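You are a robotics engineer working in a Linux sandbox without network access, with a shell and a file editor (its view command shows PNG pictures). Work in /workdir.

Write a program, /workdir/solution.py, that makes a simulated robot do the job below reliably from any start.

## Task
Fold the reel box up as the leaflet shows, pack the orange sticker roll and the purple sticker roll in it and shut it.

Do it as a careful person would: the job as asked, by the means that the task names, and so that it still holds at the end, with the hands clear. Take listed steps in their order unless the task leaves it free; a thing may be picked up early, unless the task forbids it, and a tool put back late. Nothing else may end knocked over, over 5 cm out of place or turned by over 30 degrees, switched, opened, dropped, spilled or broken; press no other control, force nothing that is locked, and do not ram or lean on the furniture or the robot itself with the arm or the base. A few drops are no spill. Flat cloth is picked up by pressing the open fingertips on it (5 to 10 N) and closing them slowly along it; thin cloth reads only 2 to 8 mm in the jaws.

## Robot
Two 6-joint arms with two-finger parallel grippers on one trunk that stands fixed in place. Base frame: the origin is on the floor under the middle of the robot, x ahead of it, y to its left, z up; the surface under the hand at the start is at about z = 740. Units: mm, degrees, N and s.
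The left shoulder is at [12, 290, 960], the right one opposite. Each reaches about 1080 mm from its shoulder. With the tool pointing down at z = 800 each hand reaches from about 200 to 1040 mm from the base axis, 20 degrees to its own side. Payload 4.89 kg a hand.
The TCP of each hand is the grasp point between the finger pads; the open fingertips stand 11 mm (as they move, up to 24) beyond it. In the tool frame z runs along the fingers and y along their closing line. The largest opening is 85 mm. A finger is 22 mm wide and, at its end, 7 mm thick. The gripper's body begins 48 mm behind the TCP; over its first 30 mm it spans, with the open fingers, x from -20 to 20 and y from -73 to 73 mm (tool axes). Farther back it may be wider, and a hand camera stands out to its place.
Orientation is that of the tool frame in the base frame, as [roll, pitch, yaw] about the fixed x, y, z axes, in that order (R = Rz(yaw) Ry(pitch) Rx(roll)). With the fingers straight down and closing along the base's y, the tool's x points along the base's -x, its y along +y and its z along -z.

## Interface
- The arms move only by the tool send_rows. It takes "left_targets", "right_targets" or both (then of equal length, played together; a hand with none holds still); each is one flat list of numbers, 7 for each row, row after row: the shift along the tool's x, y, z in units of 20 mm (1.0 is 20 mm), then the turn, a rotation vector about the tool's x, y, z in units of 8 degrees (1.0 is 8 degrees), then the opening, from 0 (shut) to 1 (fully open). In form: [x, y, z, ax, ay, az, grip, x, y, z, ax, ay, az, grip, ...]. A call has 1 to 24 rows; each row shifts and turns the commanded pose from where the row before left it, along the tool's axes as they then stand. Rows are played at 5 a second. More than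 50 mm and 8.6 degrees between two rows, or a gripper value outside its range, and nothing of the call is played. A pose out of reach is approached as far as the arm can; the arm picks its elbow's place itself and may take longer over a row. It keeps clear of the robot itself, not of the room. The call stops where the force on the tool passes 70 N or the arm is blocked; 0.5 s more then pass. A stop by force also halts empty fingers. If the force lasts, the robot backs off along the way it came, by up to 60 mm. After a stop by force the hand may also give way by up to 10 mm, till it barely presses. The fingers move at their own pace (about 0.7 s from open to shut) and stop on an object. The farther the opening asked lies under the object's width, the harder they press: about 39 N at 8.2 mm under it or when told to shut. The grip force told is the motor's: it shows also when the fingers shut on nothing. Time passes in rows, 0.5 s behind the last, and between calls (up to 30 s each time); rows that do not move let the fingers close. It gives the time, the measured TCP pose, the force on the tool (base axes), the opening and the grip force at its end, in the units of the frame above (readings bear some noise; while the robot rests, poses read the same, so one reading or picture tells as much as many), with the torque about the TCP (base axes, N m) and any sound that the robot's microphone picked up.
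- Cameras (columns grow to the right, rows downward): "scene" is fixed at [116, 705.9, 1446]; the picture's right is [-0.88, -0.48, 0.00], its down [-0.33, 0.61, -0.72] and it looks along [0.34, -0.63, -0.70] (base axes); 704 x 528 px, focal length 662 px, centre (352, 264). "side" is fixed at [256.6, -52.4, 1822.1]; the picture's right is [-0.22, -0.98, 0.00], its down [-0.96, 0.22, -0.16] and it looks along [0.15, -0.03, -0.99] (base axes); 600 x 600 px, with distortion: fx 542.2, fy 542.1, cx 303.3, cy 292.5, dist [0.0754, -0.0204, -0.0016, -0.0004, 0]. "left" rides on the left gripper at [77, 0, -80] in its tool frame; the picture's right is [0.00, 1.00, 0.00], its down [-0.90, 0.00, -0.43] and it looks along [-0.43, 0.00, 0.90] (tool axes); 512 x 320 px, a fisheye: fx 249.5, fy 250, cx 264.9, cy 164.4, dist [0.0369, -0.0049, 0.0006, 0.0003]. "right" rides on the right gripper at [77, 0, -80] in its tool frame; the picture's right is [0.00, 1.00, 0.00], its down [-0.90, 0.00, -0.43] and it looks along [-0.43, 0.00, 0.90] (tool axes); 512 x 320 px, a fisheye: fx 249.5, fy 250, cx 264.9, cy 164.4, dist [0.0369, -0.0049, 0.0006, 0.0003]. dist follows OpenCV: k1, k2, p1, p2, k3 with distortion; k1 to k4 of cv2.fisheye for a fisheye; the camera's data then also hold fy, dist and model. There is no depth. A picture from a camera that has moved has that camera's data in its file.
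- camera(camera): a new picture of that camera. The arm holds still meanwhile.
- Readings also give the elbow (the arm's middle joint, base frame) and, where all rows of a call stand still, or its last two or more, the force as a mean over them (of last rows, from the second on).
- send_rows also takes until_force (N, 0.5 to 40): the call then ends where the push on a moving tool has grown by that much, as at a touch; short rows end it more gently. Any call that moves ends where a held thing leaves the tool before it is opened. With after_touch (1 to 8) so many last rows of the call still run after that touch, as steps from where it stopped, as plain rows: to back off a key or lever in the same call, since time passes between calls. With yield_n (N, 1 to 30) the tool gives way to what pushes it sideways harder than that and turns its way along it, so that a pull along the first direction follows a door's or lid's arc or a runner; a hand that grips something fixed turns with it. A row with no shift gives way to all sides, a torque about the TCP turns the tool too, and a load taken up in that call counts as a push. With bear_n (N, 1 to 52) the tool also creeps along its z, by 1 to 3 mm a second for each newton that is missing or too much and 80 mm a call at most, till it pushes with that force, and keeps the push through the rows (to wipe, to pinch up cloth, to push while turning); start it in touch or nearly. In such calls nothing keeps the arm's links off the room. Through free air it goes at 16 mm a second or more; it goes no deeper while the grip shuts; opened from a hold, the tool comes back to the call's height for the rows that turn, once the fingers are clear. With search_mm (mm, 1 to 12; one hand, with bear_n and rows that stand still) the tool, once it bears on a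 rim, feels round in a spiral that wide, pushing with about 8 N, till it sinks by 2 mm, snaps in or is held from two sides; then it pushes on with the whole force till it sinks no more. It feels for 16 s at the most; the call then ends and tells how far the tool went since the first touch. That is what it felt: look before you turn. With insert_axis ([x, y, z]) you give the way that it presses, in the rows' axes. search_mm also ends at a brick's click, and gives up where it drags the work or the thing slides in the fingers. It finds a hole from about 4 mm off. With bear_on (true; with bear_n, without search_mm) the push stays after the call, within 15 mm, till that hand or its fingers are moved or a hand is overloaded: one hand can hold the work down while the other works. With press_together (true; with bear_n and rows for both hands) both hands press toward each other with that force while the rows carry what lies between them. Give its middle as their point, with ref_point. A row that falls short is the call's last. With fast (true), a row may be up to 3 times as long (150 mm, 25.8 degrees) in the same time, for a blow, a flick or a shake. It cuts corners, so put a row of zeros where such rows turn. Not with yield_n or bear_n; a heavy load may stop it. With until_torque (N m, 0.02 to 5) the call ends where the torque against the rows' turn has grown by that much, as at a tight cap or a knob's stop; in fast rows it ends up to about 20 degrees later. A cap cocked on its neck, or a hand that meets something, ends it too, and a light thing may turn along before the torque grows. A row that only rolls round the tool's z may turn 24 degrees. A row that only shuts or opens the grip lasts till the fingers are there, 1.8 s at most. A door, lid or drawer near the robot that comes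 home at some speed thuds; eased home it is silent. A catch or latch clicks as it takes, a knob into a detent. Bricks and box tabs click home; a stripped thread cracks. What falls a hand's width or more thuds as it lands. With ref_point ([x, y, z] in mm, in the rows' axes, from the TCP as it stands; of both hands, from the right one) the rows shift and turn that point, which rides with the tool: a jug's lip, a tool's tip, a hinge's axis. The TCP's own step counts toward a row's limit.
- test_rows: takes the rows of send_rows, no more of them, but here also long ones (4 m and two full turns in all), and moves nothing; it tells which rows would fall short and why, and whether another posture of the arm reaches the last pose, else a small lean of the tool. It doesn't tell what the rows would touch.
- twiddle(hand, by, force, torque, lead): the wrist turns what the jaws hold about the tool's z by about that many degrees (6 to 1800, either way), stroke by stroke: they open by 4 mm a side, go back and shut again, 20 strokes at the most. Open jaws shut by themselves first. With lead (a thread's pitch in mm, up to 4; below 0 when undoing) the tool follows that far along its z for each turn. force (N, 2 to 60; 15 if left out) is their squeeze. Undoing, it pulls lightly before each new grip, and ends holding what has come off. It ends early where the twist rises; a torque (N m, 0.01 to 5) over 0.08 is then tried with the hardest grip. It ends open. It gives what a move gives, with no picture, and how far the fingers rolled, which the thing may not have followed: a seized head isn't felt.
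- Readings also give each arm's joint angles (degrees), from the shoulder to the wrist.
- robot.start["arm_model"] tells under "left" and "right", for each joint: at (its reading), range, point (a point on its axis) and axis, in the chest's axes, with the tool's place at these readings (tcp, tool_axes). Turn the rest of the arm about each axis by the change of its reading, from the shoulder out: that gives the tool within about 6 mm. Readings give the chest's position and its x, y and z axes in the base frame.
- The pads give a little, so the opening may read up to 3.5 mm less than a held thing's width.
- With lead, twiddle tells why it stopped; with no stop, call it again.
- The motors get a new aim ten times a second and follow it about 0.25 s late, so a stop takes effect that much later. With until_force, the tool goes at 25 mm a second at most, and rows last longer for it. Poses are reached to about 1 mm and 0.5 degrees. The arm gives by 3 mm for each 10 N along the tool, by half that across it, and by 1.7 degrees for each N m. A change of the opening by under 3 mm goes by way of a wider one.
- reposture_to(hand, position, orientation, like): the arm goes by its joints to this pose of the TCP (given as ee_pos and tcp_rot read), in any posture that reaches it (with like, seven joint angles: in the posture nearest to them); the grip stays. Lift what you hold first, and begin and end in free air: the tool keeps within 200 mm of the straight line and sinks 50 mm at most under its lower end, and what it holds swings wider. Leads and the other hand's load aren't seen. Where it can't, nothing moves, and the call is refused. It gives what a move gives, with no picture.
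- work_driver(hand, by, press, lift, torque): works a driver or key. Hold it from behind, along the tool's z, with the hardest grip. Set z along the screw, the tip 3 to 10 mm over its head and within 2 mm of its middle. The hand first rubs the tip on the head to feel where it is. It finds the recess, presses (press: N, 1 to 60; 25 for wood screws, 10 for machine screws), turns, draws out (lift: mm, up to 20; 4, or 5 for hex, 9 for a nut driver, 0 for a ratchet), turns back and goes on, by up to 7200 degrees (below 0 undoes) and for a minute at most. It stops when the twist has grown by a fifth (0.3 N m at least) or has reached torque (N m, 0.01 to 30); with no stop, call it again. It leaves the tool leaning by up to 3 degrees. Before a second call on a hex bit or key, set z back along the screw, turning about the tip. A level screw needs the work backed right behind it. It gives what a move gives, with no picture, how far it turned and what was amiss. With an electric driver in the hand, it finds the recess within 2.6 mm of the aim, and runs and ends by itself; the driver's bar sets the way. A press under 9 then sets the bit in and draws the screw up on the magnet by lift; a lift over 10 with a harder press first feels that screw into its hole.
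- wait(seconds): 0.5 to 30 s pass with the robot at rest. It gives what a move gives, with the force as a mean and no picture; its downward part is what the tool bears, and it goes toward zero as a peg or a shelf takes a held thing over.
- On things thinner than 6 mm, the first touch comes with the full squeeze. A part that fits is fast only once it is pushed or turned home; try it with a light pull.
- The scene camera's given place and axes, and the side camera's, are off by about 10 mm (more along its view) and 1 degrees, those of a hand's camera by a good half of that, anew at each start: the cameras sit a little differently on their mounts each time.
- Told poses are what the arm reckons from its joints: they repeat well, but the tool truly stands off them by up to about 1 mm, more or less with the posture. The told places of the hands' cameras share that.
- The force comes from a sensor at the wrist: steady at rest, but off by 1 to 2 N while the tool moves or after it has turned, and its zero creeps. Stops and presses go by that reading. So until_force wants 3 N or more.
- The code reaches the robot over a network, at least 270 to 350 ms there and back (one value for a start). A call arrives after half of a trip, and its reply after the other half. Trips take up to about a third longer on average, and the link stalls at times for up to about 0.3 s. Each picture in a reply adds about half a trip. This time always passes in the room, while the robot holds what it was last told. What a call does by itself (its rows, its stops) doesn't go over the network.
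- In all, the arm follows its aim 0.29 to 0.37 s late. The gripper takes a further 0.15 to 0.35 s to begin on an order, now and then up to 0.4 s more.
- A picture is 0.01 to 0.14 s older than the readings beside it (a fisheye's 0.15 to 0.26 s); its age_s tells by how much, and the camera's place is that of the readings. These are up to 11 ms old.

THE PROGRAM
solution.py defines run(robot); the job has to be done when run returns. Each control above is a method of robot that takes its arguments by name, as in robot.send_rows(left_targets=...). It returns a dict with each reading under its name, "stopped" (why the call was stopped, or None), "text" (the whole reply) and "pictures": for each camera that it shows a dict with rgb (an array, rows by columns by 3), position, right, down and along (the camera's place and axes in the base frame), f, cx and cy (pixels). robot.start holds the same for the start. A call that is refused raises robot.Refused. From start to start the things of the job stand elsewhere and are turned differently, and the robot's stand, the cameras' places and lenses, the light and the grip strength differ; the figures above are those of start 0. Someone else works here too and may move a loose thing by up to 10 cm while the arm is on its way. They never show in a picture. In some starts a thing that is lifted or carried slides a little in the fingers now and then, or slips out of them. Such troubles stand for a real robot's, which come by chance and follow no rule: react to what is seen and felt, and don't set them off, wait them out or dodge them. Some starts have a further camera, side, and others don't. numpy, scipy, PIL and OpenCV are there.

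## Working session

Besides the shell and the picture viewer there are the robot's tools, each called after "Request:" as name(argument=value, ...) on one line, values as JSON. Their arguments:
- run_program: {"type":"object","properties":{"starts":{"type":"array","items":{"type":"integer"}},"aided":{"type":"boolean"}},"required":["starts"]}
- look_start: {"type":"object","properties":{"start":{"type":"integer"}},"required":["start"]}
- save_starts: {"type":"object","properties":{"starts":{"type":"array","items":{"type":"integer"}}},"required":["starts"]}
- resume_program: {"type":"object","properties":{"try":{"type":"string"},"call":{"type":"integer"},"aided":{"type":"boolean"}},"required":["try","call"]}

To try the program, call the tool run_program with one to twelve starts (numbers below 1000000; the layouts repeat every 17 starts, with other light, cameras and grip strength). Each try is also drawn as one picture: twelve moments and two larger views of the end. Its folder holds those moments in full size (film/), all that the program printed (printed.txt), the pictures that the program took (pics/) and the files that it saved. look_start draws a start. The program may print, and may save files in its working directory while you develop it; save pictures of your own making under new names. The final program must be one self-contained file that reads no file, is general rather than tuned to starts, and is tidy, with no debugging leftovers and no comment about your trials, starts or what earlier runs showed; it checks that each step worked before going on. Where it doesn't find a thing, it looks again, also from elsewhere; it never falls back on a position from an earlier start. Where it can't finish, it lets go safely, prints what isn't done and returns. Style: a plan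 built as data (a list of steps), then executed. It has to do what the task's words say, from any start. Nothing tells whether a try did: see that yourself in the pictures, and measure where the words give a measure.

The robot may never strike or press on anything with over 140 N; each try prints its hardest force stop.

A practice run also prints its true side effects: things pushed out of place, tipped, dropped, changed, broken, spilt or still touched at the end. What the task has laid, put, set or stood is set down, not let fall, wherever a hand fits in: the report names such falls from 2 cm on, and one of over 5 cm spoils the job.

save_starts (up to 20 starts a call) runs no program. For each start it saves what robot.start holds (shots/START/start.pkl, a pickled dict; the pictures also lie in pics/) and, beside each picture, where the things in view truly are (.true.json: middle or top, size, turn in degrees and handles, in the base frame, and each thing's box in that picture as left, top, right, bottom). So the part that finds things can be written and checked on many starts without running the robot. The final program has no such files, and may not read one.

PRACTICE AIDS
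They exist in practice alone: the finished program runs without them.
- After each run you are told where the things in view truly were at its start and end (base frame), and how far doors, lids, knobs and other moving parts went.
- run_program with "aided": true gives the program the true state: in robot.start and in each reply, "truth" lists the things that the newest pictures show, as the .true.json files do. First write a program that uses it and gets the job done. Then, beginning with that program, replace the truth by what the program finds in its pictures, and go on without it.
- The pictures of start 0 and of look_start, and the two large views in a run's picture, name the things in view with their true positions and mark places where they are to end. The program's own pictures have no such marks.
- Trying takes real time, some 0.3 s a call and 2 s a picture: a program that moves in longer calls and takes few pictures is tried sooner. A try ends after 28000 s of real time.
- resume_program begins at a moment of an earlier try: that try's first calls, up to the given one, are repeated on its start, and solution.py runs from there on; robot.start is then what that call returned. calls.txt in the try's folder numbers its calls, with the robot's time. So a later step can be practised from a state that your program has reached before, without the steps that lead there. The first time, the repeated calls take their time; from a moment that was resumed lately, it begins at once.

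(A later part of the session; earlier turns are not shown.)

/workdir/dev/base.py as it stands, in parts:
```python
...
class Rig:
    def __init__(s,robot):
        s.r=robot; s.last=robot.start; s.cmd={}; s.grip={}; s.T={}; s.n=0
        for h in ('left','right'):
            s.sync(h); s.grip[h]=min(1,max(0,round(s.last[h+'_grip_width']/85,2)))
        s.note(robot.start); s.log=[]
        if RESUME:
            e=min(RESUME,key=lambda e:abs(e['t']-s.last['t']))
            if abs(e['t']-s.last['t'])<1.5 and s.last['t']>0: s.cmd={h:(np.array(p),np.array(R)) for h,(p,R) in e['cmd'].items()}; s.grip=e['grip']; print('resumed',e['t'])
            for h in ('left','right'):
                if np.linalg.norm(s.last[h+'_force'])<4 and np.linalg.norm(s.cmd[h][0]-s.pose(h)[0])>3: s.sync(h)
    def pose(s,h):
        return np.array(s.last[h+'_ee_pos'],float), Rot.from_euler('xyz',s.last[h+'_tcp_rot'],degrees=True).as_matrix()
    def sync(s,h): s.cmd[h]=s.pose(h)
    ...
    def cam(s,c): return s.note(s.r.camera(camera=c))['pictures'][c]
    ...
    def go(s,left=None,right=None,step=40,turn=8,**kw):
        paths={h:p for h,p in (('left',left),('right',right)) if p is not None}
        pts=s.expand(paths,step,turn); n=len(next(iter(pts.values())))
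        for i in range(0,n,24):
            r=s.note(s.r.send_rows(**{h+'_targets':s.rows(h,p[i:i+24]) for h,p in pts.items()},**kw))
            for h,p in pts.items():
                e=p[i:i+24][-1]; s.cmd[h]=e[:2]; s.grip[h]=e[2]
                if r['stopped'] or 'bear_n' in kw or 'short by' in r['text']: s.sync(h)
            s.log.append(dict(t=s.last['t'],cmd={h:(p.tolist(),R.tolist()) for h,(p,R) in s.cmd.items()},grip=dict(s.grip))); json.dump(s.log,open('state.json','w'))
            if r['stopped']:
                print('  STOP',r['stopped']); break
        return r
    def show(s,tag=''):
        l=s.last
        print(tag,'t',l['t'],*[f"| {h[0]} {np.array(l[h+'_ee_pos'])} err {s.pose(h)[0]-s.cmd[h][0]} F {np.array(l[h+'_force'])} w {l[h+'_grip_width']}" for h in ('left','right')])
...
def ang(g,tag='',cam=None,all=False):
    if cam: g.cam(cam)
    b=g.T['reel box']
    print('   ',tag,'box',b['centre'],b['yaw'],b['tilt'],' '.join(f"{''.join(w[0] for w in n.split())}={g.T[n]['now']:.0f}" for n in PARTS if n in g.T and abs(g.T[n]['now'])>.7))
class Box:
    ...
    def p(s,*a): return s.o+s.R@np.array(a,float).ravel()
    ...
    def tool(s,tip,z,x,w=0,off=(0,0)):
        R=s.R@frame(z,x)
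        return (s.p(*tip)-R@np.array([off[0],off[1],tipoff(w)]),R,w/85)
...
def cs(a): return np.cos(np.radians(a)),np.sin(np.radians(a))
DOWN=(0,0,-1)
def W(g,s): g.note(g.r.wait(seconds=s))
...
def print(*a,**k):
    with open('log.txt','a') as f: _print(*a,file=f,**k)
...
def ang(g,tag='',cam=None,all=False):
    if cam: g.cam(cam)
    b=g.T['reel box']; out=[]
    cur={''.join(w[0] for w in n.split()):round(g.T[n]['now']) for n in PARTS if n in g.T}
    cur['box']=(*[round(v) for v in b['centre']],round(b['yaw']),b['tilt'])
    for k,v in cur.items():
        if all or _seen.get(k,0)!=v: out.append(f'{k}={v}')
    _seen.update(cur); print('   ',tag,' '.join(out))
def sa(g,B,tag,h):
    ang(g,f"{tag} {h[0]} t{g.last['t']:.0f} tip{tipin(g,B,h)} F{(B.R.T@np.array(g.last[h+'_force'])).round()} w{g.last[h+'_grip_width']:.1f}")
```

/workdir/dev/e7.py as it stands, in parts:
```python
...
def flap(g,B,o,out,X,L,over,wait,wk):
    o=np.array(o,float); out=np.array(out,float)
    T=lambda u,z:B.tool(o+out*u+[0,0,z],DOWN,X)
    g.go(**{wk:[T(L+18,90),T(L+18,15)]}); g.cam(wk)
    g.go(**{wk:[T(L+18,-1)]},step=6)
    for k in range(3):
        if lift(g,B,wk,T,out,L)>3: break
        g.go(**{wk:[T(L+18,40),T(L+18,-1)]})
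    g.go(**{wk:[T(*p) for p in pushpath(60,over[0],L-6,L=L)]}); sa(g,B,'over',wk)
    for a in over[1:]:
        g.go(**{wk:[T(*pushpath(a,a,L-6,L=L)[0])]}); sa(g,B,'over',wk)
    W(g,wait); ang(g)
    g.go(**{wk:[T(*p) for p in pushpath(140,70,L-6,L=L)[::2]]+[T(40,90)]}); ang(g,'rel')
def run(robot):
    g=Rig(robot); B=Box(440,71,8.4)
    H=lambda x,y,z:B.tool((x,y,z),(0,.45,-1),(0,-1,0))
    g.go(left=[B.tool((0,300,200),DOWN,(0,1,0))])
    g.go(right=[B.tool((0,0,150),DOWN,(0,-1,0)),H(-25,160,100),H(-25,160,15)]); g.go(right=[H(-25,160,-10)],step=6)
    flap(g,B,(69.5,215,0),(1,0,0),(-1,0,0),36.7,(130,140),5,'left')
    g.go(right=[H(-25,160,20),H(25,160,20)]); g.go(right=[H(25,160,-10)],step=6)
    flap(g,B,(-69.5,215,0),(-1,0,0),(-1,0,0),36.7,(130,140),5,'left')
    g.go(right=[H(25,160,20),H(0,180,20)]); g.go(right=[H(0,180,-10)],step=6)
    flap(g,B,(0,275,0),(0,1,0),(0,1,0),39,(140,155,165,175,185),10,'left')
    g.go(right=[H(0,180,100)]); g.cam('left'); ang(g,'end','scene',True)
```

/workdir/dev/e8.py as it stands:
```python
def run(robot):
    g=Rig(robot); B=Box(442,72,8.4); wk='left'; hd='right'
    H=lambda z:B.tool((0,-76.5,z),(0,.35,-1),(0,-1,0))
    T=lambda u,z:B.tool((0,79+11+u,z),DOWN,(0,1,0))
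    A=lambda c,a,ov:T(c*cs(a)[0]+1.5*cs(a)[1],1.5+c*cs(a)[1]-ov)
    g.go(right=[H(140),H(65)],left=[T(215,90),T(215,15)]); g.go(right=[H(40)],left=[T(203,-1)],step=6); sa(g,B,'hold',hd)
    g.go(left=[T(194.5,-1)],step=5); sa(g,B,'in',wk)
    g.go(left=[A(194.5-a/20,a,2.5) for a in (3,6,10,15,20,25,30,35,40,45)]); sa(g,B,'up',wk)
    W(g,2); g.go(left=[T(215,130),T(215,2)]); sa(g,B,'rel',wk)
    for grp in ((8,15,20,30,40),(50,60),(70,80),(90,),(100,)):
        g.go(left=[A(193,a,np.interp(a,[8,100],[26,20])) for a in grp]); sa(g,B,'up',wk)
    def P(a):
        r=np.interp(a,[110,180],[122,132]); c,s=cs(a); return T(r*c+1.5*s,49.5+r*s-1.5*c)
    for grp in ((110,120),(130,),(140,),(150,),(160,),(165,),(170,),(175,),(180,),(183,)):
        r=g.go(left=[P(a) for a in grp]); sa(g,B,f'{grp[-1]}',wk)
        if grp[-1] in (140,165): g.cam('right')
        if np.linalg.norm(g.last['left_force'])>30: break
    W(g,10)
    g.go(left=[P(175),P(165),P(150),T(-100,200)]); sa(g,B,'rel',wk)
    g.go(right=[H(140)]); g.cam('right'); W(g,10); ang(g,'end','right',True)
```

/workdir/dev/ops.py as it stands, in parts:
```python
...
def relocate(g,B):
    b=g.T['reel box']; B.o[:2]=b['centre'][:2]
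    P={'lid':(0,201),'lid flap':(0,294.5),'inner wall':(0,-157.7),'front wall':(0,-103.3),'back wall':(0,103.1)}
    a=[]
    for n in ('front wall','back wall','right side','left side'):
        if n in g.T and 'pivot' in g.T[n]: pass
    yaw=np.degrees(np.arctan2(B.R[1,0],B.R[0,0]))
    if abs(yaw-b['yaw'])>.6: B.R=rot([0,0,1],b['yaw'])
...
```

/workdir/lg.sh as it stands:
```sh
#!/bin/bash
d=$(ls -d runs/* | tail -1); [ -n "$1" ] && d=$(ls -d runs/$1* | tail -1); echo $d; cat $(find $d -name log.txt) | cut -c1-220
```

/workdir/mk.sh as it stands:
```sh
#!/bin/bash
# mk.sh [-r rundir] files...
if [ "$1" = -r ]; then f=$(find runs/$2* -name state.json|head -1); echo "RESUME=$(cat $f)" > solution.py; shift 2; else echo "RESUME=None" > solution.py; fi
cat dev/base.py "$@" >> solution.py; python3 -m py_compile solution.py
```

View /tmp/m.png

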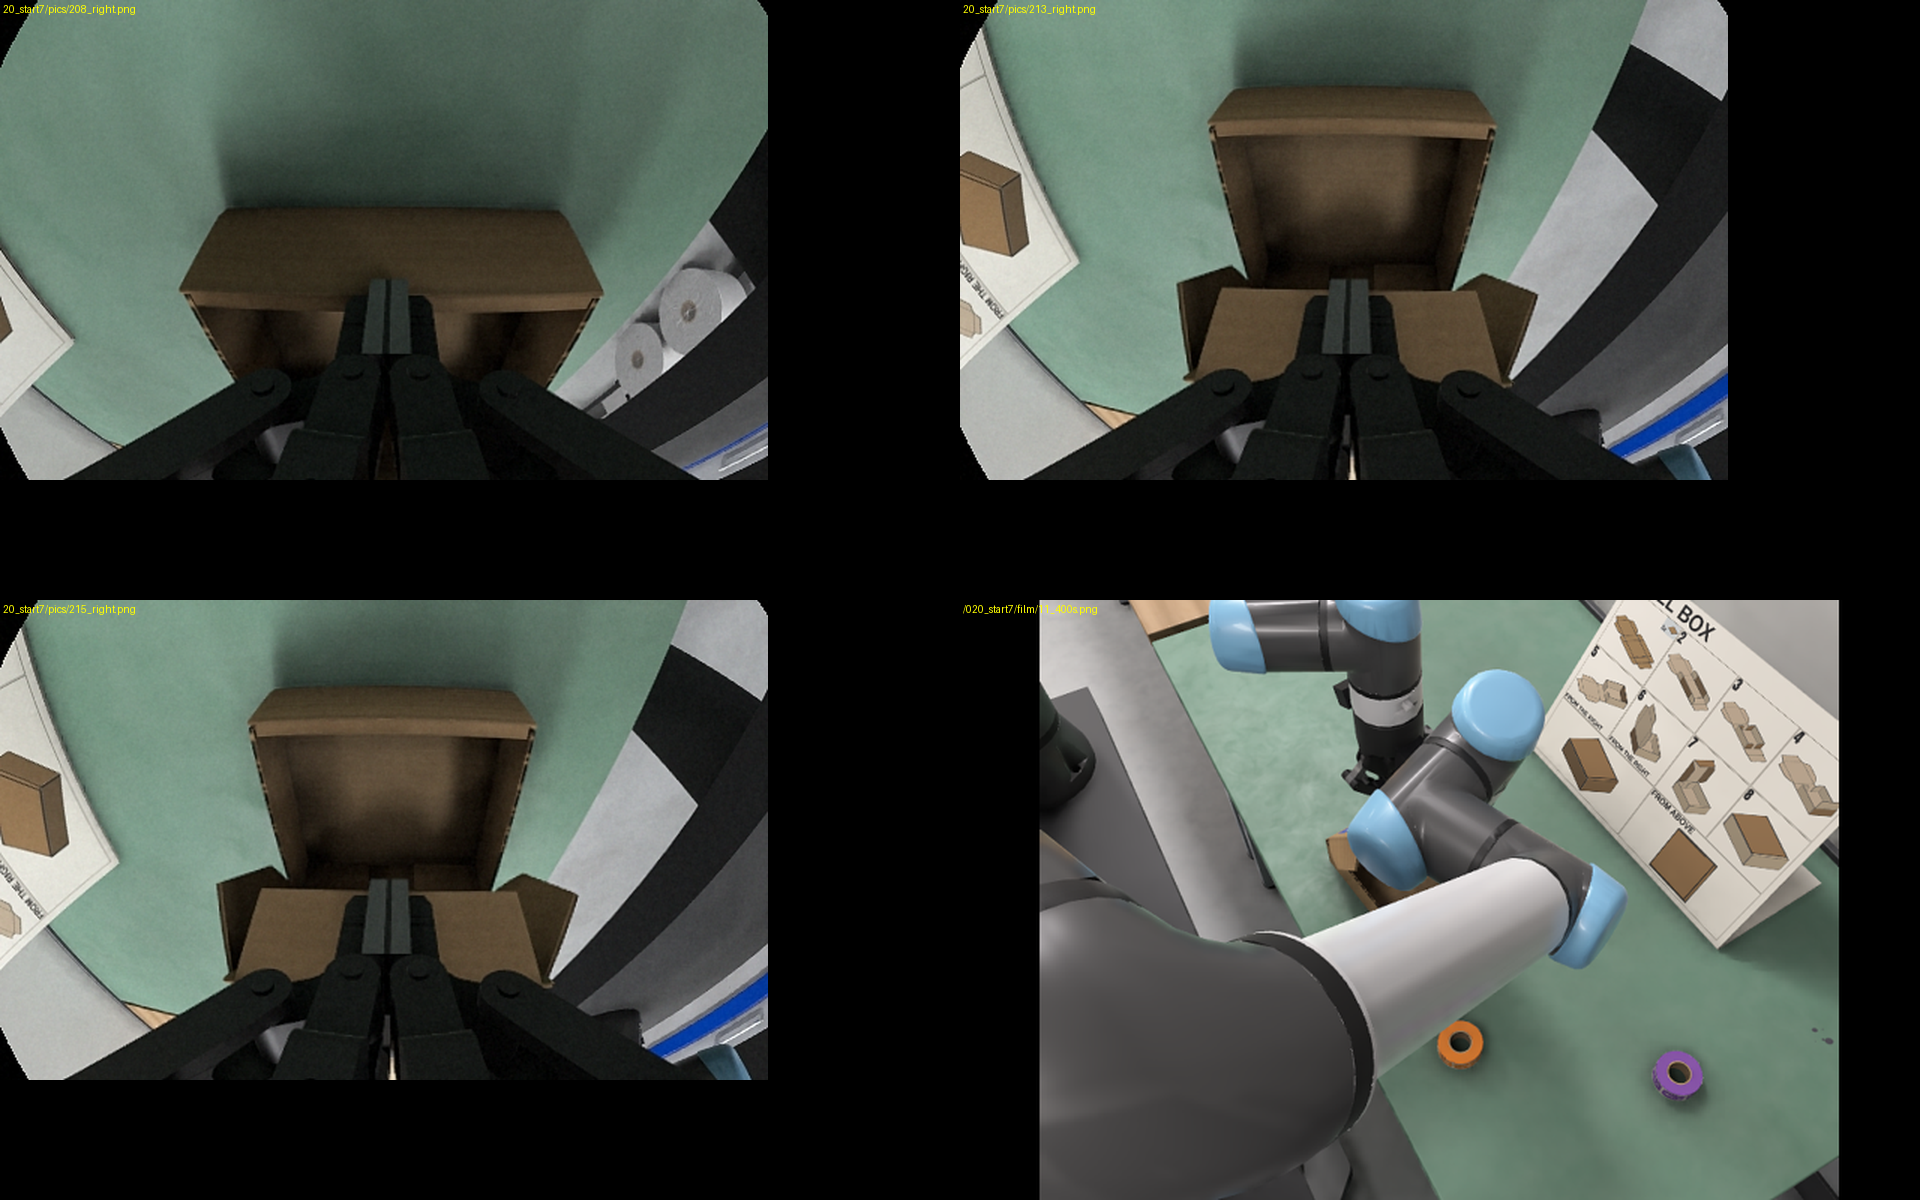

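```bash
cd /workdir; python3 - <<'EOF'
s=open('dev/e7.py').read()
a=s.index('def run(')
open('dev/ops2.py','w').write(s[:a].replace('T(L+18,90)','T(L+18,60)').replace('T(40,90)','T(30,60)'))
r=s[a:].replace('(130,140),5','(140,150,160),8').replace("g.go(right=[H(0,180,100)]); g.cam('left'); ang(g,'end','scene',True)","g.go(right=[H(0,180,100)]); g.cam('left'); relocate(g,B); close(g,B)")
c=open('dev/e8.py').read().replace("def run(robot):\n    g=Rig(robot); B=Box(442,72,8.4); ","def close(g,B):\n    ").replace('>30: break','>18: break').replace('((110,120),(130,),(140,),','((110,120),(130,),(135,),(140,),(145,),')
open('dev/e9.py','w').write(c+r)
EOF
./mk.sh -r 016 dev/ops.py dev/ops2.py dev/e9.py
```

```text
(no output)
```

Request:
resume_program(try="016_start7", call=104, aided=true)

```text
start 7: the program ran to its end; ended at 458 s after 100 calls; force stops 8, the hardest at 70 N; side effects: none; picture: runs/021_start7/film.png
truly, at the start (base frame, mm): reel box middle [437.0, 64.0, 741.0], turned 9.0 degrees; sticker roll middle [389.0, -202.0, 750.0], turned 72.0 degrees; reel box inside top [437.0, 65.0, 743.0], turned 9.0 degrees; sticker roll middle [595.0, -358.0, 750.0], turned 42.0 degrees; reel box right side middle [534.0, 79.0, 741.0], turned to -0.0 degrees (shut 90.0, open 0.0); reel box right back ear middle [519.0, 180.0, 741.0], turned to 0.0 degrees (shut 90.0, open 0.0); reel box right front ear middle [550.0, -25.0, 741.0], turned to -0.0 degrees (shut 90.0, open 0.0); reel box back wall middle [422.0, 166.0, 741.0], turned to -0.0 degrees (shut 90.0, open 0.0); reel box front wall middle [453.0, -39.0, 741.0], turned to -0.0 degrees (shut 90.0, open 0.0); reel box right lid wing middle [493.0, 279.0, 741.0], turned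 to 0.0 degrees (shut 90.0, open 0.0); reel box wall top middle [457.0, -66.0, 741.0], turned to -0.0 degrees (shut 90.0, open 0.0); reel box inner wall middle [461.0, -92.0, 741.0], turned to 0.0 degrees (shut 90.0, open 0.0); reel box left side middle [340.0, 49.0, 741.0], turned to -0.0 degrees (shut 90.0, open 0.0); reel box lid middle [407.0, 262.0, 741.0], turned to 0.0 degrees (shut 90.0, open 0.0); leaflet middle [830.0, -30.0, 873.0], turned -86.0 degrees; reel box left back ear middle [325.0, 150.0, 741.0], turned to 0.0 degrees (shut 90.0, open 0.0)
truly, at the end (base frame, mm): reel box middle [460.0, 42.0, 742.0], turned 5.0 degrees; sticker roll middle [389.0, -202.0, 750.0], turned 72.0 degrees; reel box inside top [460.0, 44.0, 743.0], turned 5.0 degrees; sticker roll middle [595.0, -358.0, 750.0], turned 42.0 degrees; reel box wall top middle [468.0, -34.0, 789.0], turned to 90.9 degrees (shut 90.0, open 0.0); reel box front wall middle [468.0, -37.0, 766.0], turned to 89.4 degrees (shut 90.0, open 0.0); reel box inner wall middle [467.0, -30.0, 766.0], turned to 88.3 degrees (shut 90.0, open 0.0); reel box left side middle [387.0, 35.0, 766.0], turned to 91.1 degrees (shut 90.0, open 0.0); reel box right side middle [534.0, 49.0, 766.0], turned to 91.3 degrees (shut 90.0, open 0.0); reel box left back ear middle [407.0, 113.0, 765.0], turned to 90.0 degrees (shut 90.0, open 0.0); reel box right back ear middle [500.0, 122.0, 765.0], turned to 88.8 degrees (shut 90.0, open 0.0); reel box back wall middle [451.0, 145.0, 742.0], turned to -0.1 degrees (shut 90.0, open 0.0); reel box right lid wing middle [509.0, 252.0, 760.0], turned to 93.3 degrees (shut 90.0, open 0.0); reel box lid middle [442.0, 242.0, 741.0], turned to 0.1 degrees (shut 90.0, open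 0.0); reel box left lid wing middle [354.0, 237.0, 742.0], turned to 0.5 degrees (shut 90.0, open 0.0); leaflet middle [830.0, -30.0, 873.0], turned -86.0 degrees
truly, parts that move: reel box right side turns from 90 (shut) to 0 (open) degrees: -0 at the start, -0 to 91.4 on the way, 91.3 at the end; reel box right back ear turns from 90 (shut) to 0 (open) degrees: 0 at the start, 0 to 89 on the way, 88.8 at the end; reel box right front ear turns from 90 (shut) to 0 (open) degrees: -0 at the start, -0 to -0 on the way, -0 at the end; reel box back wall turns from 90 (shut) to 0 (open) degrees: -0 at the start, -0.3 to -0 on the way, -0.1 at the end; reel box front wall turns from 90 (shut) to 0 (open) degrees: -0 at the start, -0 to 89.4 on the way, 89.4 at the end; reel box right lid wing turns from 90 (shut) to 0 (open) degrees: 0 at the start, 0 to 157 on the way, 93.3 at the end; reel box wall top turns from 90 (shut) to 0 (open) degrees: -0 at the start, -0 to 90.9 on the way, 90.9 at the end; reel box inner wall turns from 90 (shut) to 0 (open) degrees: 0 at the start, 0 to 88.3 on the way, 88.3 at the end
```

```bash
cd /workdir; ./lg.sh | head -60
```

```text
runs/021_start7
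resumed 245.9
pen 3.0 16.031588811328504
    up l t263 tip[109.8 216.6  27.2] F[13.  5.  5.] w0.0 ls=91 rs=91 lbe=90 rbe=89 fw=89 wt=91 iw=88 rlw=44 box=(441, 72, 742, 9, 0)
    over l t266 tip[ 58.6 215.   23.9] F[2. 0. 4.] w0.0 rlw=136
    over l t268 tip[ 54.7 215.   19.2] F[ 1. -0.  4.] w0.0 rlw=147
    over l t269 tip[ 52.3 215.1  14.6] F[ 2. -0.  3.] w0.0 rlw=156
     llw=1 rlw=157
    rel rlw=94
  TEXT 288.5 ["left hand out of reach, approached as far as the arm can: row 3 (row 3: the arm would meet the robot's body; short by 5.0 mm and 0.0 degrees)"]
  STOP stopped in row 3 (left hand): the force on the tool passed its limit at 70 N (the readings are from after the stop); the commanded pose is now the measured one
  STOP stopped in row 2 (left hand): the force on the tool passed its limit at 70 N (the readings are from after the stop); the commanded pose is now the measured one
  STOP stopped in row 2 (left hand): the force on the tool passed its limit at 70 N (the readings are from after the stop); the commanded pose is now the measured one
  STOP stopped in row 2 (left hand): the force on the tool passed its limit at 70 N (the readings are from after the stop); the commanded pose is now the measured one
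pen 22.57877993210013 -0.28217339703265537
    up l t298 tip[-94.9 215.1  24.6] F[ 0.  1. -0.] w0.0 llw=0 rlw=93 box=(451, 69, 742, 5, 0)
  TEXT 299.8 ["left hand out of reach, approached as far as the arm can: row 3 (row 3: the arm would meet the robot's body; short by 6.0 mm and 0.0 degrees)"]
pen 24.33609684686352 -0.04049402187133416
    up l t309 tip[-94.8 214.2  25.5] F[ 0.  0. -1.] w0.0 box=(452, 69, 741, 5, 0)
  TEXT 310.2 ["left hand out of reach, approached as far as the arm can: row 3 (row 3: the arm would meet the robot's body; short by 4.0 mm and 0.0 degrees)"]
  STOP stopped in row 3 (left hand): the force on the tool passed its limit at 70 N (the readings are from after the stop); the commanded pose is now the measured one
  STOP stopped in row 2 (left hand): the force on the tool passed its limit at 70 N (the readings are from after the stop); the commanded pose is now the measured one
  STOP stopped in row 2 (left hand): the force on the tool passed its limit at 70 N (the readings are from after the stop); the commanded pose is now the measured one
  STOP stopped in row 3 (left hand): the force on the tool passed its limit at 70 N (the readings are from after the stop); the commanded pose is now the measured one
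pen 22.20511192880596 9.834290118204917
    up l t319 tip[-94.9 214.9  24.8] F[ 0.  1. -1.] w0.0 box=(454, 67, 742, 4, 0)
  TEXT 321.0 ["left hand out of reach, approached as far as the arm can: row 3 (row 3: the arm would meet the robot's body; short by 6.0 mm and 0.0 degrees)"]
    over l t324 tip[-57.6 215.3  22.8] F[ 0.  1. -0.] w0.0 
    over l t325 tip[-54.3 215.2  18.4] F[ 0.  0. -0.] w0.0 
    over l t326 tip[-51.9 214.9  13.2] F[ 0.  0. -0.] w0.0 
     
    rel 
pen 24.995783036314396 0.43953384175391896
    up l t355 tip[  0.3 301.2  26.4] F[ 0. -2.  2.] w0.0 box=(459, 49, 742, 5, 0)
pen 24.774041382725144 0.6778823302178507
    up l t364 tip[  0.1 301.9  27. ] F[ 0. -3.  2.] w0.0 
pen 24.83298849657678 0.21246276944883835
    up l t374 tip[  0.1 301.2  26.8] F[ 0. -2.  2.] w0.0 
    over l t378 tip[  0.3 262.4  24.6] F[ 0. -2.  2.] w0.0 
    over l t379 tip[  0.5 257.6  17. ] F[-0. -2.  3.] w0.0 
    over l t381 tip[  0.  255.3  11.9] F[ 0. -3.  2.] w0.0 
    over l t382 tip[  0.3 254.    6.5] F[ 0. -2.  2.] w0.0 
    over l t383 tip[  0.7 253.9   2.5] F[-1. -2.  9.] w0.0 
     
    rel box=(459, 49, 741, 5, 0)
    hold r t403 tip[  1.3 -75.7  55.9] F[1. 3. 0.] w0.0 
    in l t405 tip[  0.7 286.3   2.4] F[-1.  1. 11.] w0.0 box=(460, 41, 742, 5, 0)
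    up l t408 tip[  0.5 227.6 135.6] F[ 0. -2.  2.] w0.0 box=(460, 41, 741, 5, 0)
    rel l t413 tip[  0.3 306.2   2.6] F[-0. -3.  3.] w0.0 
    up l t415 tip[ -0.2 239.8 102.2] F[ 0. -2.  2.] w0.0 
    up l t416 tip[  0.6 188.7 146.3] F[ 0. -3.  3.] w0.0 
    up l t418 tip[  0.3 125.5 170.6] F[ 0. -3.  2.] w0.0 
    up l t419 tip[  0.   91.9 174. ] F[ 0. -3.  3.] w0.0 
    up l t420 tip[ -0.   58.8 171.7] F[ 0. -3.  3.] w0.0 
    120 l t422 tip[  0.2  30.3 156.7] F[ 0. -2.  2.] w0.0 
    130 l t423 tip[  0.8  11.6 145.8] F[-0. -2.  2.] w0.0 
    135 l t424 tip[  0.2   2.7 139.5] F[ 0. -2.  3.] w0.0 
    140 l t426 tip[  0.3  -5.3 132. ] F[ 0. -2.  3.] w0.0 
    145 l t427 tip[  1.1 -12.5 123.4] F[-0. -3.  2.] w0.0 
    150 l t428 tip[  0.7 -19.  114.9] F[ 0. -3.  3.] w0.0 
```

```bash
cd /workdir; python3 - <<'EOF'
s=open('dev/base.py').read()
s=s.replace(" or 'short by' in r['text']: s.sync(h)",": s.sync(h)")
s=s.replace("""    def show(s,tag=''):""","""    def free(s,**paths):
        s.go(**paths)
        for k in range(2):
            bad={h:[p[-1]] for h,p in paths.items() if np.linalg.norm(s.pose(h)[0]-p[-1][0])>3 or Rot.from_matrix(s.pose(h)[1].T@p[-1][1]).magnitude()>.03}
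            if not bad: return
            print('  resync',{h:s.pose(h)[0]-s.cmd[h][0] for h in bad})
            for h in bad: s.sync(h)
            s.go(**bad)
        raise RuntimeError('cannot reach')
    def show(s,tag=''):""")
s=s.replace("print('  STOP',r['stopped']); break","""print('  STOP',r['stopped'])
                if 'passed its limit' in r['stopped']: raise RuntimeError('force')
                break""")
open('dev/base.py','w').write(s)
s=open('dev/ops2.py').read()
s=s.replace("g.go(**{wk:[T(L+18,60),T(L+18,15)]})","g.free(**{wk:[T(L+18,70),T(L+18,25)]})")
open('dev/ops2.py','w').write(s)
s=open('dev/e9.py').read()
s=s.replace("flap(g,B,(-69.5,215,0),(-1,0,0),(-1,0,0),","""print([l for l in g.last['text'].split('\\n') if 'allow' in l]); g.free(left=[B.tool((-20,260,90),DOWN,(0,1,0)),B.tool((-60,240,90),DOWN,(1,0,0))])
    flap(g,B,(-69.5,215,0),(-1,0,0),(1,0,0),""")
open('dev/e9.py','w').write(s)
EOF
sed -n 118,124p runs/021_start7/calls.txt; grep -n "run(robot" -A12 dev/e9.py | cut -c1-150
```

```text
118 281.6 s send_rows
119 283.6 s send_rows
120 286.3 s send_rows
121 286.7 s camera
122 288.5 s send_rows
123 290.5 s send_rows
124 292.1 s send_rows
21:def run(robot):
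22-    g=Rig(robot); B=Box(440,71,8.4)
23-    H=lambda x,y,z:B.tool((x,y,z),(0,.45,-1),(0,-1,0))
24-    g.go(left=[B.tool((0,300,200),DOWN,(0,1,0))])
25-    g.go(right=[B.tool((0,0,150),DOWN,(0,-1,0)),H(-25,160,100),H(-25,160,15)]); g.go(right=[H(-25,160,-10)],step=6)
26-    flap(g,B,(69.5,215,0),(1,0,0),(-1,0,0),36.7,(140,150,160),8,'left')
27-    g.go(right=[H(-25,160,20),H(25,160,20)]); g.go(right=[H(25,160,-10)],step=6)
28-    print([l for l in g.last['text'].split('\n') if 'allow' in l]); g.free(left=[B.tool((-20,260,90),DOWN,(0,1,0)),B.tool((-60,240,90),DOWN,(1,0,0)
29-    flap(g,B,(-69.5,215,0),(-1,0,0),(1,0,0),36.7,(140,150,160),8,'left')
30-    g.go(right=[H(25,160,20),H(0,180,20)]); g.go(right=[H(0,180,-10)],step=6)
31-    flap(g,B,(0,275,0),(0,1,0),(0,1,0),39,(140,155,165,175,185),10,'left')
32-    g.go(right=[H(0,180,100)]); g.cam('left'); relocate(g,B); close(g,B)
```

```bash
cd /workdir; sed -i '24,27d;22s/440,71,8.4/441,71.5,8.6/' dev/e9.py; ./mk.sh -r 021 dev/ops.py dev/ops2.py dev/e9.py
```

```text
(no output)
```

Request:
resume_program(try="021_start7", call=119, aided=true)

```text
start 7: the program ran to its end; ended at 431 s after 67 calls; force stops 0; side effects: none; picture: runs/022_start7/film.png
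truly, at the start (base frame, mm): reel box middle [437.0, 64.0, 741.0], turned 9.0 degrees; sticker roll middle [389.0, -202.0, 750.0], turned 72.0 degrees; reel box inside top [437.0, 65.0, 743.0], turned 9.0 degrees; sticker roll middle [595.0, -358.0, 750.0], turned 42.0 degrees; reel box right side middle [534.0, 79.0, 741.0], turned to -0.0 degrees (shut 90.0, open 0.0); reel box right back ear middle [519.0, 180.0, 741.0], turned to 0.0 degrees (shut 90.0, open 0.0); reel box right front ear middle [550.0, -25.0, 741.0], turned to -0.0 degrees (shut 90.0, open 0.0); reel box back wall middle [422.0, 166.0, 741.0], turned to -0.0 degrees (shut 90.0, open 0.0); reel box front wall middle [453.0, -39.0, 741.0], turned to -0.0 degrees (shut 90.0, open 0.0); reel box right lid wing middle [493.0, 279.0, 741.0], turned to 0.0 degrees (shut 90.0, open 0.0); reel box wall top middle [457.0, -66.0, 741.0], turned to -0.0 degrees (shut 90.0, open 0.0); reel box inner wall middle [461.0, -92.0, 741.0], turned to 0.0 degrees (shut 90.0, open 0.0); reel box left side middle [340.0, 49.0, 741.0], turned to -0.0 degrees (shut 90.0, open 0.0); reel box lid middle [407.0, 262.0, 741.0], turned to 0.0 degrees (shut 90.0, open 0.0); leaflet middle [830.0, -30.0, 873.0], turned -86.0 degrees; reel box left back ear middle [325.0, 150.0, 741.0], turned to 0.0 degrees (shut 90.0, open 0.0)
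truly, at the end (base frame, mm): reel box middle [443.0, 71.0, 741.0], turned 8.0 degrees; sticker roll middle [389.0, -202.0, 750.0], turned 72.0 degrees; reel box inside top [443.0, 73.0, 743.0], turned 8.0 degrees; sticker roll middle [595.0, -358.0, 750.0], turned 42.0 degrees; reel box wall top middle [453.0, -4.0, 789.0], turned to 91.1 degrees (shut 90.0, open 0.0); reel box front wall middle [454.0, -7.0, 766.0], turned to 89.4 degrees (shut 90.0, open 0.0); reel box left side middle [370.0, 61.0, 766.0], turned to 91.1 degrees (shut 90.0, open 0.0); reel box right side middle [516.0, 81.0, 766.0], turned to 91.3 degrees (shut 90.0, open 0.0); reel box left back ear middle [386.0, 140.0, 765.0], turned to 90.0 degrees (shut 90.0, open 0.0); reel box right back ear middle [478.0, 153.0, 765.0], turned to 88.8 degrees (shut 90.0, open 0.0); reel box back wall middle [429.0, 174.0, 742.0], turned to 0.5 degrees (shut 90.0, open 0.0); reel box right lid wing middle [484.0, 271.0, 788.0], turned to 93.4 degrees (shut 90.0, open 0.0); reel box lid middle [416.0, 265.0, 770.0], turned to 21.6 degrees (shut 90.0, open 0.0); reel box left lid wing middle [328.0, 256.0, 772.0], turned to 2.9 degrees (shut 90.0, open 0.0); reel box lid flap middle [408.0, 322.0, 814.0], turned to 103.1 degrees (shut 90.0, open 0.0); leaflet middle [830.0, -30.0, 873.0], turned -86.0 degrees
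truly, parts that move: reel box right side turns from 90 (shut) to 0 (open) degrees: -0 at the start, -0 to 91.4 on the way, 91.3 at the end; reel box right back ear turns from 90 (shut) to 0 (open) degrees: 0 at the start, 0 to 89 on the way, 88.8 at the end; reel box right front ear turns from 90 (shut) to 0 (open) degrees: -0 at the start, -0 to -0 on the way, -0 at the end; reel box back wall turns from 90 (shut) to 0 (open) degrees: -0 at the start, -0.5 to 17 on the way, 0.5 at the end; reel box front wall turns from 90 (shut) to 0 (open) degrees: -0 at the start, -0 to 90.5 on the way, 89.4 at the end; reel box right lid wing turns from 90 (shut) to 0 (open) degrees: 0 at the start, 0 to 157 on the way, 93.4 at the end; reel box wall top turns from 90 (shut) to 0 (open) degrees: -0 at the start, -0 to 91.1 on the way, 91.1 at the end; reel box inner wall turns from 90 (shut) to 0 (open) degrees: 0 at the start, 0 to 88.3 on the way, 88.1 at the end
```

```bash
cd /workdir; ./lg.sh | head -60
```

```text
runs/022_start7
resumed 283.6
["right joints allow a turn about the tool's z of: [220.0, -120.0]"]
  TEXT 293.8 ["left hand out of reach, approached as far as the arm can: row 5 (row 5: the arm would meet the robot's body; short by 3.0 mm and 0.0 degrees)"]
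pen 4.123497612036758 12.926156852759611
    up l t299 tip[-104.1  215.7   26.9] F[-0. -3.  3.] w0.0 ls=91 rs=91 lbe=90 rbe=89 fw=89 wt=91 iw=88 llw=2 rlw=94 box=(443, 72, 742, 8, 0)
pen 5.711853858313418 11.649016432277719
    up l t305 tip[-103.8  215.2   29. ] F[-0. -4.  3.] w0.0 box=(443, 73, 742, 8, 0)
pen 24.097161217940307 0.5483932255950905
    up l t315 tip[-94.7 215.4  30.1] F[-0. -3.  3.] w0.0 rlw=93 box=(442, 73, 742, 8, 0)
    over l t319 tip[-58.7 215.7  29.8] F[-1. -3.  3.] w0.0 
    over l t320 tip[-55.  214.9  25.3] F[ 0. -3.  3.] w0.0 
    over l t322 tip[-52.9 215.2  20.6] F[-1. -3.  3.] w0.0 
     
    rel 
  resync {'left': array([-1. ,  0.1,  8.2])}
pen 3 12.889539124605713
    up l t348 tip[  0.4 315.6  27.4] F[-1. 10.  9.] w0.0 llw=3 lf=44 box=(442, 72, 742, 8, 0)
    over l t351 tip[  0.5 262.1  23.3] F[-0.  0.  3.] w0.0 lf=140
    over l t352 tip[  0.5 257.2  16.1] F[ 0. -2.  4.] w0.0 lf=155
    over l t353 tip[  0.2 255.1  11. ] F[-1. -1.  4.] w0.0 lf=165
    over l t354 tip[  0.7 253.5   6.6] F[ 0. -1.  6.] w0.0 lf=172
    over l t356 tip[  0.7 253.5   6.1] F[-3.  1. 25.] w0.0 
     
    rel lf=103
    hold r t376 tip[ -0.2 -76.8  50.5] F[-6.  1. 26.] w0.0 fw=90 box=(442, 71, 742, 8, 0)
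    in l t377 tip[  0.4 287.4  -0.5] F[-2.  6.  8.] w0.0 lf=104
    up l t380 tip[  0.1 226.7 133.4] F[ 0. -2.  2.] w0.0 bw=15 l=37 box=(442, 71, 743, 8, 1)
    rel l t385 tip[ -0.2 304.9   0.8] F[ 0. -2.  3.] w0.0 bw=0 l=11 lf=103 box=(443, 71, 742, 8, 0)
    up l t387 tip[  0.1 238.6 100.6] F[-0. -1.  3.] w0.0 bw=12 l=35
    up l t388 tip[ -0.  188.  144.4] F[ 0. -2.  2.] w0.0 bw=17 l=52 box=(443, 71, 742, 8, 1)
    up l t390 tip[  0.4 124.1 168.6] F[ 0. -2.  2.] w0.0 bw=0 l=22 box=(443, 71, 741, 8, 0)
    up l t391 tip[  0.3  91.1 171.8] F[ 0. -2.  2.] w0.0 
    up l t393 tip[  0.6  57.4 169.8] F[-0. -2.  2.] w0.0 
    120 l t394 tip[  0.3  29.6 155. ] F[-0. -2.  2.] w0.0 
    130 l t395 tip[  0.9  11.1 143.7] F[-0. -2.  2.] w0.0 
    135 l t396 tip[  0.4   2.3 136.8] F[-0. -2.  2.] w0.0 
    140 l t398 tip[  0.2  -5.2 129.9] F[ 0. -3.  2.] w0.0 
    145 l t399 tip[  0.9 -13.3 121.9] F[-0. -2.  2.] w0.0 
    150 l t401 tip[  0.4 -20.2 112.9] F[ 0. -3.  3.] w0.0 
    160 l t402 tip[  1.5 -31.3  94.8] F[-0. -2.  9.] w0.0 box=(443, 71, 742, 8, 0)
    165 l t403 tip[  1.9 -37.7  93. ] F[-1.  2. 28.] w0.0 
    rel l t417 tip[  1.2 -10.  197.6] F[-0. -3.  2.] w0.0 box=(444, 71, 741, 8, 0)
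    end ls=91 rs=91 lbe=90 rbe=89 fw=89 wt=91 iw=88 bw=0 l=22 llw=3 rlw=93 lf=103 box=(443, 71, 741, 8, 0)
```

```bash
cd /workdir; python3 - <<'EOF'
s=open('dev/e9.py').read()
a=s.index('def run(')
s=s[:a]+'''def run(robot):
    g=Rig(robot); B=Box(441,71.5,8.6)
    H=lambda x,y,z:B.tool((x,y,z),(0,.45,-1),(0,-1,0))
    D=lambda z:B.tool((0,10,z),DOWN,(0,-1,0),85)
    g.free(left=[B.tool((0,300,100),DOWN,(-1,0,0))],right=[H(25,160,100)])
    g.free(right=[D(100),D(100),D(15)]); g.go(right=[D(-2)],step=5); sa(g,B,'press','right')
    B=Box(520,20,0); g.go(right=[D(-2)],step=10,turn=3); sa(g,B,'drag','right'); g.free(right=[D(100)]); g.cam('right'); ang(g)
    relocate(g,B)
    g.free(right=[H(25,160,100),H(25,160,20)]); g.go(right=[H(25,160,-10)],step=6)
    flap(g,B,(-69.5,215,0),(-1,0,0),(-1,0,0),36.7,(140,150,160),8,'left')
    g.go(right=[H(25,160,20),H(0,180,20)]); g.go(right=[H(0,180,-10)],step=6)
    flap(g,B,(0,275,0),(0,1,0),(0,1,0),39,(140,155,165,175),10,'left')
    g.go(right=[H(0,180,100)]); g.cam('left'); relocate(g,B); close(g,B)
'''
s=s.replace("g.go(left=[T(194.5,-1)],step=5)","g.go(left=[T(195.5,-1)],step=5)").replace("A(194.5-a/20,a,2.5)","A(195.5-a/25,a,2.5)").replace("A(193,a,np.interp(a,[8,100],[26,20]))","A(194,a,np.interp(a,[8,100],[27,24]))").replace("T(215,2)","T(215,0)")
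open('dev/e9.py','w').write(s)
EOF
./mk.sh -r 021 dev/ops.py dev/ops2.py dev/e9.py
```

```text
(no output)
```

Request:
resume_program(try="021_start7", call=119, aided=true)

```text
start 7: the program ran to its end; ended at 423 s after 62 calls; force stops 0; side effects: none; picture: runs/023_start7/film.png
truly, at the start (base frame, mm): reel box middle [437.0, 64.0, 741.0], turned 9.0 degrees; sticker roll middle [389.0, -202.0, 750.0], turned 72.0 degrees; reel box inside top [437.0, 65.0, 743.0], turned 9.0 degrees; sticker roll middle [595.0, -358.0, 750.0], turned 42.0 degrees; reel box right side middle [534.0, 79.0, 741.0], turned to -0.0 degrees (shut 90.0, open 0.0); reel box right back ear middle [519.0, 180.0, 741.0], turned to 0.0 degrees (shut 90.0, open 0.0); reel box right front ear middle [550.0, -25.0, 741.0], turned to -0.0 degrees (shut 90.0, open 0.0); reel box back wall middle [422.0, 166.0, 741.0], turned to -0.0 degrees (shut 90.0, open 0.0); reel box front wall middle [453.0, -39.0, 741.0], turned to -0.0 degrees (shut 90.0, open 0.0); reel box right lid wing middle [493.0, 279.0, 741.0], turned to 0.0 degrees (shut 90.0, open 0.0); reel box wall top middle [457.0, -66.0, 741.0], turned to -0.0 degrees (shut 90.0, open 0.0); reel box inner wall middle [461.0, -92.0, 741.0], turned to 0.0 degrees (shut 90.0, open 0.0); reel box left side middle [340.0, 49.0, 741.0], turned to -0.0 degrees (shut 90.0, open 0.0); reel box lid middle [407.0, 262.0, 741.0], turned to 0.0 degrees (shut 90.0, open 0.0); leaflet middle [830.0, -30.0, 873.0], turned -86.0 degrees; reel box left back ear middle [325.0, 150.0, 741.0], turned to 0.0 degrees (shut 90.0, open 0.0)
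truly, at the end (base frame, mm): reel box middle [519.0, 27.0, 741.0], turned 0.0 degrees; sticker roll middle [389.0, -202.0, 750.0], turned 72.0 degrees; reel box inside top [519.0, 29.0, 743.0], turned 0.0 degrees; sticker roll middle [595.0, -358.0, 750.0], turned 42.0 degrees; reel box wall top middle [520.0, -49.0, 789.0], turned to 91.1 degrees (shut 90.0, open 0.0); reel box lid flap middle [518.0, 131.0, 921.0], turned to 102.9 degrees (shut 90.0, open 0.0); reel box front wall middle [520.0, -52.0, 766.0], turned to 89.4 degrees (shut 90.0, open 0.0); reel box inner wall middle [520.0, -45.0, 766.0], turned to 88.1 degrees (shut 90.0, open 0.0); reel box left lid wing middle [449.0, 126.0, 855.0], turned to 90.6 degrees (shut 90.0, open 0.0); reel box right lid wing middle [587.0, 127.0, 855.0], turned to 93.2 degrees (shut 90.0, open 0.0); reel box lid middle [518.0, 144.0, 850.0], turned to 38.9 degrees (shut 90.0, open 0.0); reel box left side middle [446.0, 26.0, 766.0], turned to 91.0 degrees (shut 90.0, open 0.0); reel box right side middle [593.0, 27.0, 766.0], turned to 89.4 degrees (shut 90.0, open 0.0); reel box left back ear middle [472.0, 102.0, 765.0], turned to 90.0 degrees (shut 90.0, open 0.0); reel box right back ear middle [566.0, 103.0, 766.0], turned to 89.1 degrees (shut 90.0, open 0.0); reel box back wall middle [519.0, 123.0, 759.0], turned to 46.8 degrees (shut 90.0, open 0.0)
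truly, parts that move: reel box right side turns from 90 (shut) to 0 (open) degrees: -0 at the start, -0 to 91.4 on the way, 89.4 at the end; reel box right back ear turns from 90 (shut) to 0 (open) degrees: 0 at the start, 0 to 90.1 on the way, 89.1 at the end; reel box right front ear turns from 90 (shut) to 0 (open) degrees: -0 at the start, -0 to -0 on the way, -0 at the end; reel box back wall turns from 90 (shut) to 0 (open) degrees: -0 at the start, -0.2 to 90.5 on the way, 46.8 at the end; reel box front wall turns from 90 (shut) to 0 (open) degrees: -0 at the start, -0 to 90.5 on the way, 89.4 at the end; reel box right lid wing turns from 90 (shut) to 0 (open) degrees: 0 at the start, 0 to 93.5 on the way, 93.2 at the end; reel box wall top turns from 90 (shut) to 0 (open) degrees: -0 at the start, -0 to 91.1 on the way, 91.1 at the end; reel box inner wall turns from 90 (shut) to 0 (open) degrees: 0 at the start, 0 to 88.3 on the way, 88.1 at the end
```

```bash
cd /workdir; ./lg.sh | head -60
```

```text
runs/023_start7
resumed 283.6
    press r t291 tip[0.2 9.6 3.7] F[-2.  0. 15.] w85.7 ls=91 rs=91 lbe=90 rbe=89 fw=89 wt=91 iw=88 llw=1 rlw=94 box=(442, 71, 741, 9, 0)
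    drag r t294 tip[-0.2 11.2  3.4] F[-5.  5. 11.] w85.7 rs=89 rlw=93 box=(518, 27, 741, 1, 0)
     
pen 4.051165953949223 13.85599718722436
    up l t311 tip[-107.7  216.9   24.4] F[-11.   4.   2.] w0.0 llw=38 box=(520, 27, 742, 0, 0)
    over l t314 tip[-57.6 215.4  24.1] F[-2. -1.  4.] w0.0 llw=131
    over l t315 tip[-53.6 215.7  20. ] F[-1. -0.  4.] w0.0 llw=142 box=(520, 28, 742, 0, 0)
    over l t316 tip[-50.6 215.4  15.7] F[-0.  1.  4.] w0.0 llw=152
     
    rel llw=91
pen 4.606193989434367 14.776803000589851
    up l t342 tip[  0.7 314.9  28.3] F[-2.  8.  8.] w0.0 lf=45 box=(518, 27, 742, 0, 0)
    over l t345 tip[  0.7 262.7  24.5] F[ 2. -1.  4.] w0.0 lf=137
    over l t346 tip[  0.2 257.3  17.4] F[ 0. -2.  5.] w0.0 lf=152
    over l t347 tip[  0.3 255.4  12.3] F[ 0. -2.  4.] w0.0 lf=162
    over l t348 tip[  0.7 253.9   7.2] F[ 1. -2.  4.] w0.0 lf=171 box=(519, 27, 742, 0, 0)
     lf=172
    rel lf=103
    hold r t368 tip[  0.4 -77.4  50.5] F[-6.  1. 27.] w0.0 fw=90
    in l t370 tip[  0.9 287.   -0.5] F[1. 0. 5.] w0.0 
    up l t373 tip[  0.1 228.  136.1] F[ 0. -1.  2.] w0.0 bw=27 l=22 box=(519, 27, 742, 1, 0)
    rel l t378 tip[  0.5 305.5   0.3] F[ 1. -3.  3.] w0.0 bw=5 l=5 box=(519, 27, 741, 1, 0)
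    up l t380 tip[  0.4 240.1 100.3] F[ 0. -1.  2.] w0.0 bw=24 l=20 box=(519, 27, 742, 1, 0)
    up l t381 tip[  0.2 188.4 143.3] F[ 1. -1.  2.] w0.0 bw=39 l=26
    up l t382 tip[  0.8 125.  167.5] F[ 0. -1.  2.] w0.0 bw=60
    up l t384 tip[  0.1  92.  170.2] F[ 0. -2.  3.] w0.0 bw=72 l=25
    up l t385 tip[  0.4  57.7 168.6] F[ 1. -2.  3.] w0.0 bw=84 l=23
    120 l t386 tip[  0.4  30.1 156. ] F[-0. -2.  3.] w0.0 rbe=90 bw=90 l=29
    130 l t388 tip[  0.2  10.6 145.2] F[ 1. -2.  3.] w0.0 l=39
    135 l t389 tip[ -0.1   2.6 138.3] F[-0. -2.  3.] w0.0 l=44
    140 l t390 tip[  0.5  -5.5 130.9] F[ 1. -2.  3.] w0.0 l=49
    145 l t392 tip[  0.1 -13.2 123.1] F[ 0. -2.  3.] w0.0 l=54
    150 l t393 tip[  0.6 -19.6 113.9] F[ 1. -2.  3.] w0.0 l=59
    160 l t394 tip[  0.3 -30.6  95. ] F[ 1. -2.  6.] w0.0 l=69
    165 l t396 tip[  1.4 -36.2  93.2] F[-1.  2. 24.] w0.0 l=70 box=(520, 27, 742, 1, 0)
    rel l t409 tip[ -0.2  -9.9 198.8] F[ 0. -3.  2.] w0.0 bw=47 l=39 box=(520, 27, 741, 1, 0)
    end ls=91 rs=89 lbe=90 rbe=89 fw=89 wt=91 iw=88 bw=47 l=39 llw=91 rlw=93 lf=103 box=(519, 27, 741, 0, 0)
```

```bash
cd /workdir; grep -n " 39[0-9]\.\| 36[0-9]\." runs/023_start7/calls.txt; cat > dev/e10.py <<'EOF'
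def run(robot):
    g=Rig(robot); B=Box(519.3,27,0.6); wk='left'; hd='right'
    H=lambda z,y=-76.5:B.tool((0,y,z),(0,.35,-1),(0,-1,0))
    T=lambda u,z:B.tool((0,79+11+u,z),DOWN,(0,1,0))
    def P(a):
        r=np.interp(a,[110,180],[122,132]); c,s=cs(a); return T(r*c+1.5*s,49.5+r*s-1.5*c)
    g.go(right=[H(60),H(80,-190)]); sa(g,B,'left',wk)
    for a in (155,160,165,170,175,180,183):
        r=g.go(left=[P(a)]); sa(g,B,f'{a}',wk)
        if a in (160,175): g.cam('right')
        if np.linalg.norm(g.last['left_force'])>18: break
    W(g,15)
    for a in (180,177,174,170,165,160,150):
        r=g.go(left=[P(a)]); sa(g,B,f'{a}',wk)
    g.go(left=[T(-100,200)]); sa(g,B,'rel',wk)
    g.cam('right'); W(g,10); ang(g,'end','right',True)
EOF
./mk.sh -r 023 dev/ops.py dev/e10.py
```

```text
152:152 361.4 s send_rows
153:153 363.0 s send_rows
154:154 363.4 s camera
155:155 366.3 s send_rows
156:156 368.3 s send_rows
157:157 369.7 s send_rows
169:169 390.0 s send_rows
170:170 390.5 s camera
171:171 391.8 s send_rows
172:172 393.0 s send_rows
173:173 394.3 s send_rows
174:174 395.5 s send_rows
175:175 395.9 s camera
```

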